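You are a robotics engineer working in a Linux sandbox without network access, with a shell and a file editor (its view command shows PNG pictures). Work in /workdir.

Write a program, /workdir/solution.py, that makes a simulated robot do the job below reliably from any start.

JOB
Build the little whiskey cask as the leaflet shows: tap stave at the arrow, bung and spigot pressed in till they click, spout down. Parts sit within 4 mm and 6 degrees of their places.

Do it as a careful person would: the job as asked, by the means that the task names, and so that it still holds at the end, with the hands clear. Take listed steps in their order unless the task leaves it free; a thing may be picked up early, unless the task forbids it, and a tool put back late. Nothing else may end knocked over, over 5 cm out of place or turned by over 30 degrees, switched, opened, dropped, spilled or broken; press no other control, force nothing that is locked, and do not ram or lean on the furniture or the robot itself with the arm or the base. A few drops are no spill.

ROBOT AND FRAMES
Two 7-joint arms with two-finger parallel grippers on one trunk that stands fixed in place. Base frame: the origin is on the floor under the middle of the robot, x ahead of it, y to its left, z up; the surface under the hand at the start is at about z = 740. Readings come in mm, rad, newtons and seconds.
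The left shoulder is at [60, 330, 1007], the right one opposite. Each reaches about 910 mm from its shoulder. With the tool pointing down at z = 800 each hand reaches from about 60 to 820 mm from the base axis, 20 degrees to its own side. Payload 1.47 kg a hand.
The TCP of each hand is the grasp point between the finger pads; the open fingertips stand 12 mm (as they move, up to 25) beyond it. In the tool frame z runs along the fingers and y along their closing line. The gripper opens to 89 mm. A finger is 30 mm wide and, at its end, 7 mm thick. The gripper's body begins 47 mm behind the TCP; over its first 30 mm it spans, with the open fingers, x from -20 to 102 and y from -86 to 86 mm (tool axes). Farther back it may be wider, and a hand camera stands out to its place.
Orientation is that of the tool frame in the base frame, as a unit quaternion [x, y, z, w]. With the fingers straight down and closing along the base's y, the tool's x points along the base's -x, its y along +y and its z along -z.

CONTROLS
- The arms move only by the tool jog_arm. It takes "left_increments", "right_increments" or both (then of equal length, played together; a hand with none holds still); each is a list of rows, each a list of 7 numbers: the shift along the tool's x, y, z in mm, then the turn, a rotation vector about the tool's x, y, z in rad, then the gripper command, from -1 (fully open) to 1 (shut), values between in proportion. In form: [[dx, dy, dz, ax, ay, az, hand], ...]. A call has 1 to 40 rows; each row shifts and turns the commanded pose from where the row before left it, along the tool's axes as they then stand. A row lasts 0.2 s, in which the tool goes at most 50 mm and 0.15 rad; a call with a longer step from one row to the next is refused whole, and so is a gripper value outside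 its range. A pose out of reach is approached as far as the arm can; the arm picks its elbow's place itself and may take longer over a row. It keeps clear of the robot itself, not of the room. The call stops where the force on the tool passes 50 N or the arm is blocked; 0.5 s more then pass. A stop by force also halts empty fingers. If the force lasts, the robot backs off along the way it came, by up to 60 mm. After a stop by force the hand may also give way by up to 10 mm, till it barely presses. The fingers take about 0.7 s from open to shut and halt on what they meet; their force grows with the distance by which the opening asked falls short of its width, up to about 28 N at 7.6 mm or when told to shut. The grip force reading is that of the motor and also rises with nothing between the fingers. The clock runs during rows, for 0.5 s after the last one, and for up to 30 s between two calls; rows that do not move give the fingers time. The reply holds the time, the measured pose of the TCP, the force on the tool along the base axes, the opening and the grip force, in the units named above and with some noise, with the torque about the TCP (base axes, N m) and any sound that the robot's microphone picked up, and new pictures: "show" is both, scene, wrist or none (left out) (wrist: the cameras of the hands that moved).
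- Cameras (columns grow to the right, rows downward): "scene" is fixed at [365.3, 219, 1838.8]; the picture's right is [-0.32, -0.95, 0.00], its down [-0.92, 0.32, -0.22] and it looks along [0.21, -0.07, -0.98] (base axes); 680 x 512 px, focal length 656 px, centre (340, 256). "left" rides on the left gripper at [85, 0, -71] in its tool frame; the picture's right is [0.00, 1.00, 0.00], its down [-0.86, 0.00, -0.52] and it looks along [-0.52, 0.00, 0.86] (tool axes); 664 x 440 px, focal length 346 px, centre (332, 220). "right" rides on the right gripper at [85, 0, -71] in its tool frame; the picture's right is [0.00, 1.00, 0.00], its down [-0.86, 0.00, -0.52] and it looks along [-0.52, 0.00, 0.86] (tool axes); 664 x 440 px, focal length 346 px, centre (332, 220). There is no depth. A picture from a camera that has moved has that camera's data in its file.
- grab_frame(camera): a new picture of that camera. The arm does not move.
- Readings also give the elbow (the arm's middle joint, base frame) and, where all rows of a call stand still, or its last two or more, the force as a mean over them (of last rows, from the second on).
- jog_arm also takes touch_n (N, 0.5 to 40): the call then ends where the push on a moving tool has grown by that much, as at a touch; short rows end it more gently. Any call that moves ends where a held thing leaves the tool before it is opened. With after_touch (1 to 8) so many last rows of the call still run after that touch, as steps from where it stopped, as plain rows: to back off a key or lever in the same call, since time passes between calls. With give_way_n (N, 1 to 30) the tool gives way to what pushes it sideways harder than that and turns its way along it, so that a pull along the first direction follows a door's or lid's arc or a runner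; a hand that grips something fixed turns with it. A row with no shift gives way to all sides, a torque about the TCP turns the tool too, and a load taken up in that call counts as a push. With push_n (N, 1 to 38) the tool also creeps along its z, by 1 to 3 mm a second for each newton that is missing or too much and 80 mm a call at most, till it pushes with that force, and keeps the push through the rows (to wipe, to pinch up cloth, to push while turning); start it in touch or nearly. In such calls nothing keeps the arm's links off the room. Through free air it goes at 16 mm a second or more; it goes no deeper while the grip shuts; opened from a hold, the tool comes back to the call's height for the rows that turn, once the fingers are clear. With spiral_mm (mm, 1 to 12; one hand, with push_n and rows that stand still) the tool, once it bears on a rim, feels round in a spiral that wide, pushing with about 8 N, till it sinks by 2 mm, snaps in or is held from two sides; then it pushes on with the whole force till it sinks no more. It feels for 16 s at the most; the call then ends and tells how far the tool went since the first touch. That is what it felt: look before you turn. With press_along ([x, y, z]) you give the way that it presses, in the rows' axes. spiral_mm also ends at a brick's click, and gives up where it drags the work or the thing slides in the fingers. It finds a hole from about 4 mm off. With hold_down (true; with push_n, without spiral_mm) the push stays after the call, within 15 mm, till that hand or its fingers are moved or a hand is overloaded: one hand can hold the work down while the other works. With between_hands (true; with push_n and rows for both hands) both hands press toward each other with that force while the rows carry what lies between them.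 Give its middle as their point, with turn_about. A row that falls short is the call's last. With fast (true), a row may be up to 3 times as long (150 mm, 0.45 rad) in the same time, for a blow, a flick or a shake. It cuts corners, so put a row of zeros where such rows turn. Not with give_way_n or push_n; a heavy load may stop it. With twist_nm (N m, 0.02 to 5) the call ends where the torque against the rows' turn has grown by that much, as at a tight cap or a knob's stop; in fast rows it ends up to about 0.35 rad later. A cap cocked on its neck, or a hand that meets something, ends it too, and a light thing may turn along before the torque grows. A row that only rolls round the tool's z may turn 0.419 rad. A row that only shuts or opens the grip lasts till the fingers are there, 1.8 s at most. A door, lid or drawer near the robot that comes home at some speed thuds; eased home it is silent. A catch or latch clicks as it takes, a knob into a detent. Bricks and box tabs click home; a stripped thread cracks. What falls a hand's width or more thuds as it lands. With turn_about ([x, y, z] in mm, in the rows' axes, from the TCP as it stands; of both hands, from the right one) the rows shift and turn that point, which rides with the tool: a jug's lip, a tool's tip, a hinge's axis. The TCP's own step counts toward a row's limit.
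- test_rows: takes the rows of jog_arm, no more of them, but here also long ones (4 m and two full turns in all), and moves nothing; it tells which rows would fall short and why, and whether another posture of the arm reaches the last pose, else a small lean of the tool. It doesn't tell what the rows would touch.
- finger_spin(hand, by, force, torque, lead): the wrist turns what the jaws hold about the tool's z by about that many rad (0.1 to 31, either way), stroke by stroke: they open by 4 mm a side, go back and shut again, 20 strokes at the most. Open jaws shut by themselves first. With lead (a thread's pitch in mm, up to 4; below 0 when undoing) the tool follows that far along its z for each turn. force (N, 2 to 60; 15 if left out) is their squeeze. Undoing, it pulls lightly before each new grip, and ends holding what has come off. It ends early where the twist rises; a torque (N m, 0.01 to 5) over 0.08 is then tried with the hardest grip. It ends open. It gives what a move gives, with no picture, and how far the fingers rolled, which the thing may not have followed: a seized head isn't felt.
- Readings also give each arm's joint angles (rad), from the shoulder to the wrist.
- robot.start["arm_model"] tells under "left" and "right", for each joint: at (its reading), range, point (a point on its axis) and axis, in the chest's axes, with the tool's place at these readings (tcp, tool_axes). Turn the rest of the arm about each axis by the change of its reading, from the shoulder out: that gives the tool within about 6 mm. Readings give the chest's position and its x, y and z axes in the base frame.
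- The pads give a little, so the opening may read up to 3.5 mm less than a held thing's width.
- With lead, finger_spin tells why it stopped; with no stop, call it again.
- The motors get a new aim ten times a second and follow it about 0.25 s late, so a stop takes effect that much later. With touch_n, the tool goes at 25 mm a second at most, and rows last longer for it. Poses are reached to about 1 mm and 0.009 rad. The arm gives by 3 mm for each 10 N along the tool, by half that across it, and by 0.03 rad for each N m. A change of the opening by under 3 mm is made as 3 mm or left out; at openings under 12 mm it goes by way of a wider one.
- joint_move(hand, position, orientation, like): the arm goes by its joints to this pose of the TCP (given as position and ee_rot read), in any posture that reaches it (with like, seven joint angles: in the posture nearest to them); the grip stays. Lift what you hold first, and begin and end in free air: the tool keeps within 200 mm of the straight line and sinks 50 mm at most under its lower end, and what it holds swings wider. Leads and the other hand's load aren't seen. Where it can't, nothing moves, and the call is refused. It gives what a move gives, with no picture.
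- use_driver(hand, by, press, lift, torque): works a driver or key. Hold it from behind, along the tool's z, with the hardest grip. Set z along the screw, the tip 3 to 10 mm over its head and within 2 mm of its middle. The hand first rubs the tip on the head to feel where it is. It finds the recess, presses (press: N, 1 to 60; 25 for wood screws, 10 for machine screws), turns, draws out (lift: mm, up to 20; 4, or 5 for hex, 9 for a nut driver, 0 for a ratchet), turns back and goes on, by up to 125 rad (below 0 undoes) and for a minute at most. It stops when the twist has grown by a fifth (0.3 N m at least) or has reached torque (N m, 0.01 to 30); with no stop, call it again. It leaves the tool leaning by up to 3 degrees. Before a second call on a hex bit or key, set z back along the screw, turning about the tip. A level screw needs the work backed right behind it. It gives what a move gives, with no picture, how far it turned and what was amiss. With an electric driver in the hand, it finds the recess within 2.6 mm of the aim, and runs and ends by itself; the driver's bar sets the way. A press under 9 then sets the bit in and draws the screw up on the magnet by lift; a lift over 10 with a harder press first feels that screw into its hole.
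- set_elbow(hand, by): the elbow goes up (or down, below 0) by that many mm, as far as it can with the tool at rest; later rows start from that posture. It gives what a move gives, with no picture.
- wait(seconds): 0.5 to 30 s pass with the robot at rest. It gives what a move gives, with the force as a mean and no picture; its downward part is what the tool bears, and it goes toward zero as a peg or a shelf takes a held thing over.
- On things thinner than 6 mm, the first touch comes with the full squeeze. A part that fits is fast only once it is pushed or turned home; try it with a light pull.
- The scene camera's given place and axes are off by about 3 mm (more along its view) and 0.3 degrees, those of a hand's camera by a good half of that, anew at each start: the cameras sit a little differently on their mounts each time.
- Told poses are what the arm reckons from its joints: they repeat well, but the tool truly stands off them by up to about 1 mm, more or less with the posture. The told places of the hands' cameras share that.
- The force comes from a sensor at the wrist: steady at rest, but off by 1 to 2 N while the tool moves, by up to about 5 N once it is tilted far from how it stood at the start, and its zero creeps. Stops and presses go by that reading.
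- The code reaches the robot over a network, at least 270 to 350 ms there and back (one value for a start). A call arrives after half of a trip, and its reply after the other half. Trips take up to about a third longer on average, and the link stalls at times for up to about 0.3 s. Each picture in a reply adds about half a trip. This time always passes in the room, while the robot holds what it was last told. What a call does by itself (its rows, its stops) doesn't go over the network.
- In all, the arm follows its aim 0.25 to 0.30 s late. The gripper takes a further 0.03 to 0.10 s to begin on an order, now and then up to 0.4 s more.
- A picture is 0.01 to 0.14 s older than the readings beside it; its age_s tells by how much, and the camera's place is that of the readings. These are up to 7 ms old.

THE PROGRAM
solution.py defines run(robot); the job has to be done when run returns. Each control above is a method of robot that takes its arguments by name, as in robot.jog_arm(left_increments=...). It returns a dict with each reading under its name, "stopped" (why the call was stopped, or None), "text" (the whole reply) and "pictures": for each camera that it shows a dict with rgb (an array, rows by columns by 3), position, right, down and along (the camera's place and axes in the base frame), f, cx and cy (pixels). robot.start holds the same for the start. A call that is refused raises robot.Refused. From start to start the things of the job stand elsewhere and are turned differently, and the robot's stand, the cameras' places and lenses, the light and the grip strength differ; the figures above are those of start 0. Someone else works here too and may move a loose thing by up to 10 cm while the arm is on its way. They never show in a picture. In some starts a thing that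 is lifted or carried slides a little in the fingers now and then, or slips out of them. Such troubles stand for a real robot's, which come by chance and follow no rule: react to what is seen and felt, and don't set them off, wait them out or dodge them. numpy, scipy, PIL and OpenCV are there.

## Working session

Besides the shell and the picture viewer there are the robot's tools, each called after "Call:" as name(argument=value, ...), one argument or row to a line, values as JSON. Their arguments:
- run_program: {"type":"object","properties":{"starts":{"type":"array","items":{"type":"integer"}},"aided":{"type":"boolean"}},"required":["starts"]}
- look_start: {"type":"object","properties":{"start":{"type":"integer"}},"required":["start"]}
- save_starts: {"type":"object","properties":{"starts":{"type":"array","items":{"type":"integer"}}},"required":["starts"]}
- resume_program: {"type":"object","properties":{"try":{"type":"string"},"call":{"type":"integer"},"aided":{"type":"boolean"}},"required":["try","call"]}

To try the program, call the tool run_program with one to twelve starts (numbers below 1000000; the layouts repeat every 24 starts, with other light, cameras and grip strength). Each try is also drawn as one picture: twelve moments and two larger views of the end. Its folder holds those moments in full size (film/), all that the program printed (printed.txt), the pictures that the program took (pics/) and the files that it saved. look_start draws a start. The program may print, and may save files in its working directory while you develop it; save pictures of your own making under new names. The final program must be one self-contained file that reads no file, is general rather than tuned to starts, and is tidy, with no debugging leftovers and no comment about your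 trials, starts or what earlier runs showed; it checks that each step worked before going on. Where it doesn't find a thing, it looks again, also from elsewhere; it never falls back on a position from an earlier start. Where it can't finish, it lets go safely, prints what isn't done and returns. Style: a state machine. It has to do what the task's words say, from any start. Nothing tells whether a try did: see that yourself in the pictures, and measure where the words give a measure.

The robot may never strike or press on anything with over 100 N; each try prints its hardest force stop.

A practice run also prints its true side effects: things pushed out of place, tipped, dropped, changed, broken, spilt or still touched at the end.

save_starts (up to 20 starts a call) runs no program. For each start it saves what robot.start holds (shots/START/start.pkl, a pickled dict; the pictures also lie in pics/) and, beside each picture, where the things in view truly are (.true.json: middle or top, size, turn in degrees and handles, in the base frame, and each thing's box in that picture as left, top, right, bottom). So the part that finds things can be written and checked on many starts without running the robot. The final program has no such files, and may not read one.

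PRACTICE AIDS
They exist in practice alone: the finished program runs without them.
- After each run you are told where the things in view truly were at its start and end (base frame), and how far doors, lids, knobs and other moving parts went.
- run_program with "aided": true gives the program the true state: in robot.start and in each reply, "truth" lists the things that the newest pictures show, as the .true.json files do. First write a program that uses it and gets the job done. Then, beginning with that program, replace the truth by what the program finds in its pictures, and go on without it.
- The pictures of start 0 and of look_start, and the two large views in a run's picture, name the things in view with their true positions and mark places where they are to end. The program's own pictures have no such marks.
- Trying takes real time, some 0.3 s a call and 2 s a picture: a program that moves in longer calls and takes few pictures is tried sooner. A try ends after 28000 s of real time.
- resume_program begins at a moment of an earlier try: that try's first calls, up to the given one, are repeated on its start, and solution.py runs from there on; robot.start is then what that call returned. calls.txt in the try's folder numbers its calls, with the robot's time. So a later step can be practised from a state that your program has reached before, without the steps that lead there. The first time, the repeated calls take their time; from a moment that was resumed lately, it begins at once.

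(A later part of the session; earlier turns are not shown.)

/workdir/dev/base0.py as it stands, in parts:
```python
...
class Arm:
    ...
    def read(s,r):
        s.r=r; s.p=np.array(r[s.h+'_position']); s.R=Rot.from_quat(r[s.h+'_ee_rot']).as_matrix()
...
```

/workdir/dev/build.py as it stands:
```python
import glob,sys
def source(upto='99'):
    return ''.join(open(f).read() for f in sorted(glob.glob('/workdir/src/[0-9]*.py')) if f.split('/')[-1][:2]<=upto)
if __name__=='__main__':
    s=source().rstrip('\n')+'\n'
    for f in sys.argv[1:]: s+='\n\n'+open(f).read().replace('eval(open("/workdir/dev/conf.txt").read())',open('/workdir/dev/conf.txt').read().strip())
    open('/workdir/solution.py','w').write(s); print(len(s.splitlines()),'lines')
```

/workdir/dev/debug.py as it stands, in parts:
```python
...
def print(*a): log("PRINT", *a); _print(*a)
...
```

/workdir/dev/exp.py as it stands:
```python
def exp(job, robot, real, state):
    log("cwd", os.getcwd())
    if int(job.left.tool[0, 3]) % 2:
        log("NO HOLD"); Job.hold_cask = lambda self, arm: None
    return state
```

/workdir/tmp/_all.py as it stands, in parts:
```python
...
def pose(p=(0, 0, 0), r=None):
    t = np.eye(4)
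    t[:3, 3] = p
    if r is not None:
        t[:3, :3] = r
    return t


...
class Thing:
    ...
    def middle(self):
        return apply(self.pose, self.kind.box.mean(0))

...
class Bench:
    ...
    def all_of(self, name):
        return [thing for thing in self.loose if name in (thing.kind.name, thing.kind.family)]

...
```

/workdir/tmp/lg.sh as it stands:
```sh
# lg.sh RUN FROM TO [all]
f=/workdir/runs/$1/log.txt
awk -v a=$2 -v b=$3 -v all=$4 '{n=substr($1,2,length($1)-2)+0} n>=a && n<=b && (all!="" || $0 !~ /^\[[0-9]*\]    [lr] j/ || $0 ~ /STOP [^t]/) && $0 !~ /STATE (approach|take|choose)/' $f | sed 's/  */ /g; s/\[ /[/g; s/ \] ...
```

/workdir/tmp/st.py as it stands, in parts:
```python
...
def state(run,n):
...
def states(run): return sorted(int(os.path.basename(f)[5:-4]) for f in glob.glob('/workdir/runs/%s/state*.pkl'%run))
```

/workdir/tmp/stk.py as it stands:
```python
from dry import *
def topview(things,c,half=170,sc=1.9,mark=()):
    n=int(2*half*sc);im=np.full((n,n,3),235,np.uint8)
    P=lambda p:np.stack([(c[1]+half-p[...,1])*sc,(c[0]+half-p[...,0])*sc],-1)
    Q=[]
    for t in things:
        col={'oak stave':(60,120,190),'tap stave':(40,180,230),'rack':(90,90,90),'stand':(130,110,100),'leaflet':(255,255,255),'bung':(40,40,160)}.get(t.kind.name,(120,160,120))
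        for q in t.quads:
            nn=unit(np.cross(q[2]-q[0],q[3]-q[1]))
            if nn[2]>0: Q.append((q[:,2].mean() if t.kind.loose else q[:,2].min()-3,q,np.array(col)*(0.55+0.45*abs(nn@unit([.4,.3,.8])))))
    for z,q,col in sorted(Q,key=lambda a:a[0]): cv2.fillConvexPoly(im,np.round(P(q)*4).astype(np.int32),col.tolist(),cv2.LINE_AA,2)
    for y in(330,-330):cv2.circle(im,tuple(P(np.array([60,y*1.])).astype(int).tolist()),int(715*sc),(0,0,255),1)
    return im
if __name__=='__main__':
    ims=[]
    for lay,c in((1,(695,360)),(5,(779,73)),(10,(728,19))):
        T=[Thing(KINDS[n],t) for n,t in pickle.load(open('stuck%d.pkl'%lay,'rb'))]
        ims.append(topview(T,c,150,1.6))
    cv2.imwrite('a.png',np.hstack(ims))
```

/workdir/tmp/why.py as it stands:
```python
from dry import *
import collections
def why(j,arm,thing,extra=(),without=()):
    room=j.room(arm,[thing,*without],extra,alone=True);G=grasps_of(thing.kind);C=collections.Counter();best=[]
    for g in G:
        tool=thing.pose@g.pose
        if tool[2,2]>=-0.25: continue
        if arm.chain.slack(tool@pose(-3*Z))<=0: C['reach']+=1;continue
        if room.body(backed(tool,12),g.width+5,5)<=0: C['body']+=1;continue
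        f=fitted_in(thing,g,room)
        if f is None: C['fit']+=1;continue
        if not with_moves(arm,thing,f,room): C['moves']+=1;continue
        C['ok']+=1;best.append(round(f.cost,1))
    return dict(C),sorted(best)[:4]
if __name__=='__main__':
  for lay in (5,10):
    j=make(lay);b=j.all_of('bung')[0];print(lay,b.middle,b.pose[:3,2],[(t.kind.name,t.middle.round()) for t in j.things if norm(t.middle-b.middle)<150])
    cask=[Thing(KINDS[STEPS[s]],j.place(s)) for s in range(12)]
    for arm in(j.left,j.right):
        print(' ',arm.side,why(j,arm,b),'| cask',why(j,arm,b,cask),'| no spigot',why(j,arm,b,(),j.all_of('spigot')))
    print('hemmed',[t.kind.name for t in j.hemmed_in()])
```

```bash
cd /workdir; echo "dict()" > dev/conf.txt; python3 dev/build.py dev/debug.py && python3 -c "import ast;ast.parse(open('solution.py').read())" && wc -l solution.py; cp -r src tmp/src_025; cat tmp/sm.sh
```

```text
2874 lines
2874 solution.py
# sm.sh RUN... : short story of runs
for r in "$@"; do echo "== $r"; python3 - /workdir/runs/$r/log.txt <<'P'
import re,sys,os
out=[]
for l in open(sys.argv[1]):
    l=re.sub(r' +',' ',l.rstrip()).replace('[ ','[').replace(' ]',']'); l=re.sub(r'\.([] ])',r'\1',l)
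    m=re.match(r'\[(\d+)\] (\w+) ?(.*)',l)
    if not m:
        if 'Error' in l or 'solution.py' in l: out.append('\n'+l)
        continue
    n,k,t=m.groups()
    if k=='TAKE':
        g=re.match(r'(\w)\w+ (.*?) \[(\d+) (-?\d+) (\d+)\] tilt (\d+) cost (\S+) (.*)',t)
        out.append(' %s:%s%s(%s,%s%s c%s)'%(n,g[1].upper(),{'oak stave':'','tap stave':'tap'}.get(g[2],g[2].split()[0]),g[3],g[4],' t'+g[6] if int(g[6])>5 else '',g[7].split('.')[0])+('S' if 'SLIDE' in t else '' if 'final 1' in t else '~'))
    elif k=='CONFIRM': out.append(' =>'+(t if os.environ.get('E') else ' '.join(t.split()[:2]).replace(' ok',''))+('\n' if os.environ.get('E') else ''))
    elif k in('PRINT','END','NO') or t.startswith("['") and k=='missing': out.append('\n  [%s] %s\n'%(n,t[:110] if k=='PRINT' else k+' '+t[:80]))
    elif k=='stand' and t.startswith('moved') and int(n)>45: out.append(' [%s stand %s]'%(n,t))
print(re.sub(r'\n+','\n',''.join(out)).strip())
P
done
```

Call:
run_program(
  starts=[387,393,402,403,404,405,406,407],
  aided=true,
)

```text
start 387: the program ran to its end; ended at 1339 s after 824 calls; force stops 0; side effects: none; picture: runs/025_start387/film.png
truly, at the start (base frame, mm): cask stand middle [611.0, 64.0, 761.0], turned -90.0 degrees; tap stave middle [566.0, 357.0, 808.0], turned -90.0 degrees; oak stave middle [568.0, 285.0, 808.0], turned -90.0 degrees; oak stave middle [376.0, 179.0, 748.0], turned -1.0 degrees; oak stave middle [623.0, 440.0, 748.0], turned 122.0 degrees; oak stave middle [786.0, 401.0, 750.0], turned 84.0 degrees; oak stave middle [631.0, 152.0, 773.0], turned 14.0 degrees; oak stave middle [823.0, 342.0, 802.0], turned 28.0 degrees; oak stave middle [767.0, 320.0, 750.0], turned -3.0 degrees; iron hoop middle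 [554.0, -119.0, 746.0], turned -88.0 degrees; copper hoop middle [740.0, -100.0, 746.0], turned -90.0 degrees; brass hoop middle [482.0, -282.0, 746.0], turned -54.0 degrees; cask head middle [739.0, -251.0, 754.0], turned 116.0 degrees; bung middle [768.0, -3.0, 752.0], turned -54.0 degrees; brass spigot middle [766.0, 113.0, 773.0], turned -102.0 degrees; finial middle [570.0, -405.0, 759.0], turned -90.0 degrees
truly, at the end (base frame, mm): cask stand middle [611.0, 64.0, 761.0], turned -90.0 degrees; tap stave middle [571.0, 64.0, 826.0], turned -91.0 degrees; oak stave middle [662.0, 100.0, 826.0], turned 133.0 degrees; oak stave middle [627.0, 116.0, 826.0], turned 178.0 degrees; oak stave middle [588.0, 27.0, 826.0], turned -45.0 degrees; oak stave middle [660.0, 27.0, 826.0], turned 44.0 degrees; oak stave middle [588.0, 101.0, 826.0], turned -135.0 degrees; iron hoop middle [624.0, 64.0, 840.0], turned -41.0 degrees; copper hoop middle [624.0, 64.0, 860.0], turned -97.0 degrees; brass hoop middle [624.0, 64.0, 881.0], turned 9.0 degrees; cask head middle [623.0, 62.0, 896.0], turned 113.0 degrees; bung middle [623.0, 62.0, 910.0], turned 152.0 degrees; brass spigot middle [555.0, 64.0, 806.0], turned -91.0 degrees; finial middle [570.0, -405.0, 759.0], turned -90.0 degrees; finial middle [570.0, -475.0, 759.0], turned -90.0 degrees; spreader disc middle [570.0, -545.0, 753.0], turned -90.0 degrees
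The cask is built.
END done built 14 calls 820

start 393: the program ran to its end; ended at 1783 s after 975 calls; force stops 0; side effects: none; picture: runs/025_start393/film.png
truly, at the start (base frame, mm): cask stand middle [560.0, 58.0, 761.0], turned -98.0 degrees; tap stave middle [566.0, 357.0, 808.0], turned -90.0 degrees; oak stave middle [370.0, 273.0, 748.0], turned 38.0 degrees; oak stave middle [545.0, 251.0, 762.0], turned 98.0 degrees; oak stave middle [623.0, 461.0, 748.0], turned 23.0 degrees; oak stave middle [648.0, 285.0, 808.0], turned -90.0 degrees; oak stave middle [618.0, 232.0, 808.0], turned 18.0 degrees; oak stave middle [844.0, 440.0, 748.0], turned -103.0 degrees; oak stave middle [761.0, 302.0, 761.0], turned 95.0 degrees; iron hoop middle [522.0, -104.0, 746.0], turned -89.0 degrees; copper hoop middle [731.0, -74.0, 746.0], turned -95.0 degrees; brass hoop middle [538.0, -262.0, 746.0], turned -171.0 degrees; cask head middle [830.0, -235.0, 754.0], turned -80.0 degrees; bung middle [805.0, 38.0, 752.0], turned -18.0 degrees; brass spigot middle [738.0, 111.0, 773.0], turned -95.0 degrees; finial middle [570.0, -405.0, 759.0], turned -90.0 degrees
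truly, at the end (base frame, mm): cask stand middle [561.0, 58.0, 761.0], turned -98.0 degrees; tap stave middle [521.0, 65.0, 826.0], turned -98.0 degrees; oak stave middle [581.0, 107.0, 826.0], turned 172.0 degrees; oak stave middle [532.0, 25.0, 826.0], turned -53.0 degrees; oak stave middle [614.0, 87.0, 826.0], turned 127.0 degrees; oak stave middle [543.0, 98.0, 826.0], turned -143.0 degrees; iron hoop middle [573.0, 56.0, 841.0], turned -171.0 degrees; copper hoop middle [573.0, 56.0, 861.0], turned -132.0 degrees; brass hoop middle [573.0, 56.0, 882.0], turned -102.0 degrees; cask head middle [572.0, 57.0, 896.0], turned -109.0 degrees; bung middle [572.0, 57.0, 911.0], turned -61.0 degrees; brass spigot middle [505.0, 67.0, 806.0], turned -98.0 degrees; finial middle [570.0, -405.0, 759.0], turned -90.0 degrees; finial middle [570.0, -475.0, 759.0], turned -90.0 degrees; spreader disc middle [570.0, -545.0, 753.0], turned -90.0 degrees; plain pillar middle [645.0, -545.0, 798.0], turned -90.0 degrees
set_down: the oak stave slipped out of the left hand
take: the oak stave isn't between the fingers as it should be
choose: no oak stave can be taken
choose: no oak stave can be taken
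choose: no oak stave can be taken
choose: no oak stave can be taken
The cask is built.
END done built 14 calls 972

start 402: the program ran to its end; ended at 1715 s after 1055 calls; force stops 0; side effects: none; picture: runs/025_start402/film.png
truly, at the start (base frame, mm): cask stand middle [545.0, 122.0, 761.0], turned -99.0 degrees; tap stave middle [652.0, 423.0, 808.0], turned -89.0 degrees; oak stave middle [489.0, 368.0, 748.0], turned -59.0 degrees; oak stave middle [514.0, 283.0, 748.0], turned 25.0 degrees; oak stave middle [840.0, 530.0, 748.0], turned 155.0 degrees; oak stave middle [771.0, 352.0, 769.0], turned -97.0 degrees; oak stave middle [737.0, 281.0, 808.0], turned -89.0 degrees; oak stave middle [924.0, 451.0, 748.0], turned -97.0 degrees; oak stave middle [854.0, 430.0, 760.0], turned 154.0 degrees; iron hoop middle [649.0, -92.0, 746.0], turned -83.0 degrees; copper hoop middle [790.0, -50.0, 746.0], turned -90.0 degrees; brass hoop middle [463.0, -106.0, 746.0], turned -19.0 degrees; cask head middle [759.0, -254.0, 754.0], turned -179.0 degrees; bung middle [677.0, 115.0, 752.0], turned -117.0 degrees; brass spigot middle [757.0, 161.0, 773.0], turned -87.0 degrees
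truly, at the end (base frame, mm): cask stand middle [545.0, 122.0, 761.0], turned -99.0 degrees; tap stave middle [505.0, 129.0, 826.0], turned -98.0 degrees; oak stave middle [599.0, 152.0, 826.0], turned 127.0 degrees; oak stave middle [528.0, 162.0, 826.0], turned -143.0 degrees; oak stave middle [566.0, 172.0, 826.0], turned 172.0 degrees; iron hoop middle [557.0, 120.0, 840.0], turned -67.0 degrees; copper hoop middle [557.0, 120.0, 860.0], turned -149.0 degrees; brass hoop middle [557.0, 120.0, 881.0], turned -3.0 degrees; cask head middle [557.0, 119.0, 896.0], turned -166.0 degrees; bung middle [557.0, 119.0, 911.0], turned 143.0 degrees; brass spigot middle [490.0, 131.0, 806.0], turned -98.0 degrees; finial middle [620.0, -425.0, 759.0], turned -90.0 degrees; finial middle [620.0, -355.0, 759.0], turned -90.0 degrees; spreader disc middle [620.0, -495.0, 753.0], turned -90.0 degrees; plain pillar middle [695.0, -495.0, 798.0], turned -90.0 degrees; rosemary basket middle [695.0, -425.0, 766.0], turned -90.0 degrees
slide: the oak stave didn't slide as it should
set_stave: the oak stave slipped out of the left hand
set_stave: the stave met something on its way down
set_stave: the oak stave doesn't go in
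The cask is built.
END done built 14 calls 1051

start 403: the program ran to its end; ended at 1506 s after 631 calls; force stops 0; side effects: none; picture: runs/025_start403/film.png
truly, at the start (base frame, mm): cask stand middle [592.0, 60.0, 761.0], turned -90.0 degrees; tap stave middle [566.0, 357.0, 808.0], turned -90.0 degrees; oak stave middle [567.0, 286.0, 808.0], turned -90.0 degrees; oak stave middle [607.0, 213.0, 756.0], turned -167.0 degrees; oak stave middle [728.0, 456.0, 748.0], turned 65.0 degrees; oak stave middle [643.0, 314.0, 769.0], turned -120.0 degrees; oak stave middle [705.0, 277.0, 761.0], turned 173.0 degrees; oak stave middle [801.0, 294.0, 774.0], turned 45.0 degrees; oak stave middle [829.0, 319.0, 748.0], turned -51.0 degrees; iron hoop middle [409.0, -56.0, 746.0], turned -150.0 degrees; copper hoop middle [687.0, -98.0, 746.0], turned 78.0 degrees; brass hoop middle [573.0, -263.0, 746.0], turned -10.0 degrees; cask head middle [737.0, -275.0, 754.0], turned -128.0 degrees; bung middle [734.0, 71.0, 762.0], turned -97.0 degrees; brass spigot middle [742.0, 124.0, 773.0], turned -97.0 degrees
truly, at the end (base frame, mm): cask stand middle [592.0, 60.0, 761.0], turned -90.0 degrees; tap stave middle [552.0, 62.0, 826.0], turned -90.0 degrees; oak stave middle [567.0, 25.0, 826.0], turned -45.0 degrees; oak stave middle [641.0, 23.0, 826.0], turned 45.0 degrees; oak stave middle [656.0, 59.0, 826.0], turned 90.0 degrees; oak stave middle [644.0, 314.0, 769.0], turned -120.0 degrees; oak stave middle [696.0, 312.0, 754.0], turned -180.0 degrees; oak stave middle [604.0, 9.0, 826.0], turned 0.0 degrees; oak stave middle [833.0, 321.0, 748.0], turned -51.0 degrees; iron hoop middle [409.0, -56.0, 746.0], turned -150.0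 degrees; copper hoop middle [687.0, -98.0, 746.0], turned 78.0 degrees; brass hoop middle [573.0, -263.0, 746.0], turned -10.0 degrees; cask head middle [737.0, -275.0, 754.0], turned -128.0 degrees; bung middle [734.0, 71.0, 762.0], turned -97.0 degrees; brass spigot middle [742.0, 124.0, 773.0], turned -97.0 degrees; finial middle [570.0, -405.0, 759.0], turned -90.0 degrees
take: the oak stave isn't between the fingers as it should be
slide: the oak stave didn't slide as it should
choose: no oak stave can be taken
choose: no oak stave can be taken
choose: no oak stave can be taken
choose: no oak stave can be taken
choose: no oak stave can be taken
choose: no oak stave can be taken
choose: no oak stave can be taken
choose: no oak stave can be taken
choose: no oak stave can be taken
choose: no oak stave can be taken
choose: no oak stave can be taken
Not done: oak stave, oak stave, oak stave, iron hoop, copper hoop, brass hoop, head, bung, spigot
END done built 5 calls 631

start 404: the program ran to its end; ended at 2200 s after 1045 calls; force stops 0; side effects: none; picture: runs/025_start404/film.png
truly, at the start (base frame, mm): cask stand middle [565.0, 60.0, 761.0], turned -80.0 degrees; tap stave middle [452.0, 351.0, 808.0], turned -59.0 degrees; oak stave middle [491.0, 290.0, 808.0], turned -59.0 degrees; oak stave middle [643.0, 229.0, 748.0], turned 117.0 degrees; oak stave middle [413.0, 434.0, 748.0], turned 76.0 degrees; oak stave middle [534.0, 420.0, 764.0], turned 34.0 degrees; oak stave middle [591.0, 268.0, 808.0], turned -59.0 degrees; oak stave middle [880.0, 354.0, 748.0], turned 23.0 degrees; oak stave middle [844.0, 304.0, 748.0], turned 19.0 degrees; iron hoop middle [581.0, -107.0, 746.0], turned -86.0 degrees; copper hoop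 middle [733.0, -102.0, 746.0], turned -88.0 degrees; brass hoop middle [424.0, -234.0, 746.0], turned -152.0 degrees; cask head middle [765.0, -244.0, 754.0], turned -20.0 degrees; bung middle [704.0, 11.0, 752.0], turned 130.0 degrees; brass spigot middle [733.0, 127.0, 773.0], turned -90.0 degrees; stave holder middle [561.0, 332.0, 750.0], turned -59.0 degrees
truly, at the end (base frame, mm): cask stand middle [565.0, 60.0, 761.0], turned -80.0 degrees; tap stave middle [526.0, 53.0, 827.0], turned -81.0 degrees; oak stave middle [586.0, 12.0, 827.0], turned 10.0 degrees; oak stave middle [607.0, 103.0, 827.0], turned 145.0 degrees; oak stave middle [620.0, 32.0, 826.0], turned 55.0 degrees; oak stave middle [629.0, 70.0, 827.0], turned 100.0 degrees; oak stave middle [548.0, 20.0, 827.0], turned -36.0 degrees; oak stave middle [536.0, 92.0, 826.0], turned -125.0 degrees; oak stave middle [569.0, 112.0, 827.0], turned -170.0 degrees; iron hoop middle [577.0, 62.0, 841.0], turned 28.0 degrees; copper hoop middle [577.0, 62.0, 861.0], turned -120.0 degrees; brass hoop middle [583.0, 56.0, 887.0], turned -122.0 degrees; cask head middle [765.0, -244.0, 754.0], turned -20.0 degrees; bung middle [704.0, 11.0, 752.0], turned 130.0 degrees; brass spigot middle [733.0, 127.0, 773.0], turned -90.0 degrees; finial middle [570.0, -405.0, 759.0], turned -90.0 degrees
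set_stave: the stave met something on its way down
set_stave: the oak stave doesn't go in
set_down: the oak stave slipped out of the left hand
approach: the oak stave isn't where it was
take: the oak stave slipped out of the left hand
set_hoop: the stand has moved
set_hoop: the brass hoop isn't in its place
choose: no brass hoop can be taken
choose: no brass hoop can be taken
choose: no brass hoop can be taken
choose: no brass hoop can be taken
choose: no brass hoop can be taken
choose: no brass hoop can be taken
choose: no brass hoop can be taken
choose: no brass hoop can be taken
choose: no brass hoop can be taken
choose: no brass hoop can be taken
choose: no brass hoop can be taken
Not done: brass hoop, head, bung, spigot
END done built 10 calls 1043

start 405: the program ran to its end; ended at 1442 s after 893 calls; force stops 0; side effects: none; picture: runs/025_start405/film.png
truly, at the start (base frame, mm): cask stand middle [588.0, 48.0, 761.0], turned -89.0 degrees; tap stave middle [566.0, 357.0, 808.0], turned -91.0 degrees; oak stave middle [427.0, 351.0, 748.0], turned 1.0 degrees; oak stave middle [400.0, 167.0, 748.0], turned -172.0 degrees; oak stave middle [530.0, 393.0, 752.0], turned -49.0 degrees; oak stave middle [648.0, 285.0, 808.0], turned -90.0 degrees; oak stave middle [691.0, 126.0, 748.0], turned 22.0 degrees; oak stave middle [728.0, 459.0, 748.0], turned 40.0 degrees; oak stave middle [695.0, 262.0, 754.0], turned -172.0 degrees; iron hoop middle [563.0, -132.0, 746.0], turned 11.0 degrees; copper hoop middle [740.0, -100.0, 746.0], turned -90.0 degrees; brass hoop middle [451.0, -306.0, 746.0], turned 25.0 degrees; cask head middle [694.0, -278.0, 754.0], turned -7.0 degrees; bung middle [739.0, 3.0, 752.0], turned 153.0 degrees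; brass spigot middle [761.0, 119.0, 773.0], turned -99.0 degrees; finial middle [570.0, -405.0, 759.0], turned -90.0 degrees
truly, at the end (base frame, mm): cask stand middle [588.0, 48.0, 761.0], turned -89.0 degrees; tap stave middle [548.0, 47.0, 827.0], turned -88.0 degrees; oak stave middle [564.0, 84.0, 826.0], turned -133.0 degrees; oak stave middle [637.0, 85.0, 826.0], turned 136.0 degrees; oak stave middle [600.0, 100.0, 826.0], turned -178.0 degrees; iron hoop middle [601.0, 49.0, 841.0], turned -44.0 degrees; copper hoop middle [601.0, 49.0, 861.0], turned -128.0 degrees; brass hoop middle [602.0, 49.0, 882.0], turned 54.0 degrees; cask head middle [603.0, 49.0, 896.0], turned -60.0 degrees; bung middle [603.0, 49.0, 911.0], turned -115.0 degrees; brass spigot middle [532.0, 47.0, 807.0], turned -88.0 degrees; finial middle [570.0, -405.0, 759.0], turned -90.0 degrees; finial middle [570.0, -475.0, 759.0], turned -90.0 degrees; spreader disc middle [570.0, -545.0, 753.0], turned -90.0 degrees; plain pillar middle [645.0, -545.0, 798.0], turned -90.0 degrees; rosemary basket middle [645.0, -475.0, 766.0], turned -90.0 degrees
take: the iron hoop slipped out of the right hand
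take: the bung isn't between the fingers as it should be
The cask is built.
END done built 14 calls 891

start 406: the program ran to its end; ended at 1366 s after 821 calls; force stops 0; side effects: none; picture: runs/025_start406/film.png
truly, at the start (base frame, mm): cask stand middle [567.0, 50.0, 761.0], turned -91.0 degrees; tap stave middle [566.0, 357.0, 808.0], turned -90.0 degrees; oak stave middle [486.0, 247.0, 748.0], turned -26.0 degrees; oak stave middle [644.0, 207.0, 771.0], turned -78.0 degrees; oak stave middle [614.0, 406.0, 750.0], turned 0.0 degrees; oak stave middle [648.0, 285.0, 808.0], turned -90.0 degrees; oak stave middle [690.0, 168.0, 751.0], turned 171.0 degrees; oak stave middle [842.0, 407.0, 748.0], turned 57.0 degrees; oak stave middle [754.0, 240.0, 757.0], turned 75.0 degrees; iron hoop middle [577.0, -119.0, 746.0], turned -88.0 degrees; copper hoop middle [725.0, -103.0, 746.0], turned -87.0 degrees; brass hoop middle [486.0, -262.0, 746.0], turned -80.0 degrees; cask head middle [694.0, -277.0, 754.0], turned -18.0 degrees; bung middle [751.0, 10.0, 762.0], turned -79.0 degrees; brass spigot middle [742.0, 63.0, 773.0], turned -79.0 degrees; finial middle [570.0, -405.0, 759.0], turned -90.0 degrees
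truly, at the end (base frame, mm): cask stand middle [567.0, 50.0, 761.0], turned -91.0 degrees; tap stave middle [527.0, 53.0, 826.0], turned -91.0 degrees; oak stave middle [617.0, 87.0, 826.0], turned 135.0 degrees; oak stave middle [543.0, 14.0, 826.0], turned -46.0 degrees; oak stave middle [545.0, 88.0, 826.0], turned -136.0 degrees; oak stave middle [581.0, 102.0, 826.0], turned 179.0 degrees; iron hoop middle [580.0, 51.0, 840.0], turned -3.0 degrees; copper hoop middle [581.0, 51.0, 860.0], turned -141.0 degrees; brass hoop middle [580.0, 51.0, 881.0], turned -67.0 degrees; cask head middle [581.0, 52.0, 896.0], turned -92.0 degrees; bung middle [581.0, 52.0, 911.0], turned -143.0 degrees; brass spigot middle [512.0, 53.0, 806.0], turned -91.0 degrees; finial middle [570.0, -405.0, 759.0], turned -90.0 degrees; finial middle [570.0, -475.0, 759.0], turned -90.0 degrees; spreader disc middle [570.0, -545.0, 753.0], turned -90.0 degrees; plain pillar middle [645.0, -545.0, 798.0], turned -90.0 degrees
The cask is built.
END done built 14 calls 821

start 407: the program ran to its end; ended at 1510 s after 853 calls; force stops 0; side effects: none; picture: runs/025_start407/film.png
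truly, at the start (base frame, mm): cask stand middle [574.0, 105.0, 761.0], turned 86.0 degrees; tap stave middle [566.0, 407.0, 808.0], turned -90.0 degrees; oak stave middle [473.0, 352.0, 802.0], turned 52.0 degrees; oak stave middle [525.0, 256.0, 748.0], turned -2.0 degrees; oak stave middle [679.0, 408.0, 767.0], turned 84.0 degrees; oak stave middle [648.0, 335.0, 808.0], turned -90.0 degrees; oak stave middle [648.0, 263.0, 808.0], turned -90.0 degrees; oak stave middle [769.0, 400.0, 750.0], turned 4.0 degrees; oak stave middle [808.0, 358.0, 753.0], turned 98.0 degrees; iron hoop middle [583.0, -69.0, 746.0], turned -82.0 degrees; copper hoop middle [740.0, -50.0, 746.0], turned -90.0 degrees; brass hoop middle [387.0, -135.0, 746.0], turned 163.0 degrees; cask head middle [771.0, -238.0, 754.0], turned 32.0 degrees; bung middle [716.0, 43.0, 752.0], turned 146.0 degrees; brass spigot middle [748.0, 180.0, 773.0], turned -106.0 degrees; finial middle [570.0, -355.0, 759.0], turned -90.0 degrees
truly, at the end (base frame, mm): cask stand middle [574.0, 105.0, 761.0], turned 86.0 degrees; oak stave middle [600.0, 141.0, 826.0], turned 132.0 degrees; oak stave middle [510.0, 111.0, 826.0], turned -94.0 degrees; oak stave middle [565.0, 158.0, 826.0], turned 176.0 degrees; oak stave middle [528.0, 146.0, 826.0], turned -139.0 degrees; iron hoop middle [561.0, 107.0, 840.0], turned -137.0 degrees; copper hoop middle [561.0, 107.0, 860.0], turned -114.0 degrees; brass hoop middle [561.0, 107.0, 882.0], turned -59.0 degrees; cask head middle [560.0, 108.0, 896.0], turned 127.0 degrees; bung middle [560.0, 108.0, 910.0], turned 132.0 degrees; brass spigot middle [630.0, 103.0, 806.0], turned 86.0 degrees; finial middle [570.0, -425.0, 759.0], turned -90.0 degrees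; finial middle [570.0, -355.0, 759.0], turned -90.0 degrees; spreader disc middle [570.0, -495.0, 753.0], turned -90.0 degrees; plain pillar middle [645.0, -495.0, 798.0], turned -90.0 degrees; rosemary basket middle [645.0, -425.0, 766.0], turned -90.0 degrees
slide: the fingertips don't meet the oak stave as they should
The cask is built.
END done built 14 calls 851
```

```bash
cd /workdir; bash tmp/sm.sh 025_start403 025_start404 025_start393 025_start402 | cut -c1-420 | uniq | grep -v "can be taken"
```

```text
== 025_start403
40:Ltap(566,358 c1) =>0 72:L(568,288 c1) =>1 108:L(801,296 t59 c4)~ 137:L(420,282 c1) =>2 173:L(606,214 t85 c6)~ 202:L(419,280 c2) =>3 235:L(729,457 t90 c8)~ 270:L(420,281 t89 c4)~
  [276] take: the oak stave isn't between the fingers as it should be
 306:L(396,336 t89 c4)~ 336:L(421,281 c2) =>4 367:L(704,277 t85 c1)S
  [377] slide: the oak stave didn't slide as it should
  [631] Not done: oak stave, oak stave, oak stave, iron hoop, copper hoop, brass hoop, head, bung, spigot
  [631] END done built 5 real 2703
== 025_start404
[24] missing ['oak stave'] strays 3811
 42:Ltap(454,351 c1) =>0 77:L(593,268 c1)
  [98] set_stave: the stave met something on its way down
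  [118] set_stave: the oak stave doesn't go in
 =>1 147:L(493,290 c1) =>2 183:L(415,436 t90 c4)~ 212:L(400,261 c1) =>3 248:L(536,421 t90 c5)~ 276:L(402,258 c1) =>4 308:L(644,229 t89 c7)~ 337:L(400,259 c1) =>5 375:L(846,305 t88 c7)~
  [400] seek oak stave
 409:L(344,323 t90 c4)~
  [418] set_down: the oak stave slipped out of the left hand
  [450] approach: the oak stave isn't where it was
 481:L(411,312 t101 c4)~ 515:L(402,260 c1) =>6 547:L(882,356 t90 c1)S 563:L(776,370 t90 c8)~
  [572] take: the oak stave slipped out of the left hand
 602:L(768,381 t90 c9)~ 633:L(398,263 t90 c5)~ 661:L(401,259 c1) =>7 693:Riron(582,-108 c1) [707 stand moved [3.7 -5.8 -0 -0 -0 -0.2]]
  [707] set_hoop: the stand has moved
 =>8 731:Rcopper(734,-102 c1) =>9 762:Rbrass(425,-235 c1) =>10 BAD
  [788] set_hoop: the brass hoop isn't in its place
 [813 stand moved [-3.3 2.3 -0 0 0 -0]]
 [836 stand moved [-0.9 3.3 -0 0 0 0.3]]
  [1043] Not done: brass hoop, head, bung, spigot
  [1043] END done built 10 real 4796
== 025_start393
40:Ltap(566,358 c1) =>0 74:L(648,286 c1) =>1 110:L(617,232 c1) =>2 144:L(370,274 t89 c4)~ 173:L(401,281 c1) =>3 204:L(545,252 t72 c4)~
  [214] set_down: the oak stave slipped out of the left hand
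 243:L(623,462 t90 c4)~
  [249] take: the oak stave isn't between the fingers as it should be
 279:L(713,462 t90 c4)~ 311:L(399,280 c1) =>4 346:L(844,440 t89 c4)~ 375:L(400,279 c1) =>5 409:L(503,271 t90 c4)~ 438:L(420,259 c1) =>6 468:L(761,303 t111 c8)~ 505:L(420,259 t89 c4)~
 633:L(419,259 c1) =>7 663:Riron(523,-105 c1) =>8 696:Rcopper(731,-75 c1) =>9 728:Rbrass(538,-262 c1) =>10 760:Rhead(830,-235 c2) =>11 788:Lbung(804,38 t91 c8)~ 820:Lbung(418,260 t89 c4) =>12 875:Lspigot(738,111 c3)~ 902:Lspigot(649,393 t55 c2)
  [972] The cask is built.
  [972] END done built 14 real 2628
== 025_start402
[24] missing ['oak stave'] strays 3321
  [37] missing ['oak stave'] strays 3435
 41:Ltap(651,423 c1) =>0 74:L(735,281 c1) =>1 109:L(488,367 t89 c5)~ 142:L(399,260 c1) =>2 178:L(513,283 t90 c5)~
  [202] seek oak stave
 211:L(368,198 t89 c4)~ 240:L(399,261 c1) =>3 273:L(770,352 t91 c8)~ 301:L(399,261 t90 c4)~ 331:L(399,260 c1) =>4 363:L(838,530 t91 c12)~ 394:L(399,264 t90 c4)~ 427:L(399,259 c1) =>5 458:L(852,431 t95 c1)S
  [469] slide: the oak stave didn't slide as it should
 498:L(851,507 t102 c12)~ 530:L(399,280 t90 c6)~ 563:L(399,279 c1)
  [572] set_stave: the oak stave slipped out of the left hand
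 604:L(451,129 t88 c4)~ 634:L(400,280 c1) =>6 666:L(918,467 t91 c2)S 682:L(812,510 t90 c8)~ 711:L(399,260 t89 c5)~ 742:L(399,261 c1)
  [756] set_stave: the stave met something on its way down
  [771] set_stave: the oak stave doesn't go in
 =>7 796:Riron(649,-91 c1) =>8 830:Rcopper(789,-49 c3) =>9 863:Rbrass(463,-105 c1) =>10 897:Rhead(758,-253 c2) =>11 928:Lbung(676,114 t90 c4) =>12 989:Lspigot(756,161 c2)
  [1051] The cask is built.
  [1051] END done built 14 real 2579
```

```bash
cd /workdir/tmp; cat > t8.py <<'E'
from st import *
from stk import topview
from why import why
ims=[]
for arg in sys.argv[1:]:
    run,_,n=arg.partition(':')
    n=int(n) if n else states(run)[-3];j,st=state(run,n);S=j.all_of('stave');c=np.mean([t.middle for t in S],0)
    print(run,n,st,j.due,'rack',j.fixed['rack'].middle.round(),'leaf',j.fixed['leaflet'].pose[:3,3].round(),'strays',len(j.strays))
    for t in S: print('   ',t.middle.round(),'axis',t.pose[:3,2].round(2),'y',t.pose[:3,1].round(2),'%.2f'%t.score,why(j,j.left,t))
    ims.append(topview(j.things,c,190,1.5))
cv2.imwrite('a.png',np.hstack(ims))
E
python3 t8.py 025_start403
```

```text
025_start403 585 survey 5 rack [650. 286. 751.] leaf [896.  53. 740.] strays 0
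    [644. 314. 768.] axis [-0.87  0.5  -0.03] y [-0.05 -0.13 -0.99] 0.71 ({'body': 28, 'fit': 449, 'moves': 1, 'reach': 50}, [])
    [655. 308. 768.] axis [ 0.87 -0.5   0.03] y [-0.04 -0.13 -0.99] 0.55 ({'reach': 116, 'fit': 388, 'body': 24}, [])
    [696. 312. 754.] axis [-0.01  1.    0.01] y [ 0.1   0.01 -0.99] 0.65 ({'body': 110, 'fit': 408, 'moves': 10}, [])
```

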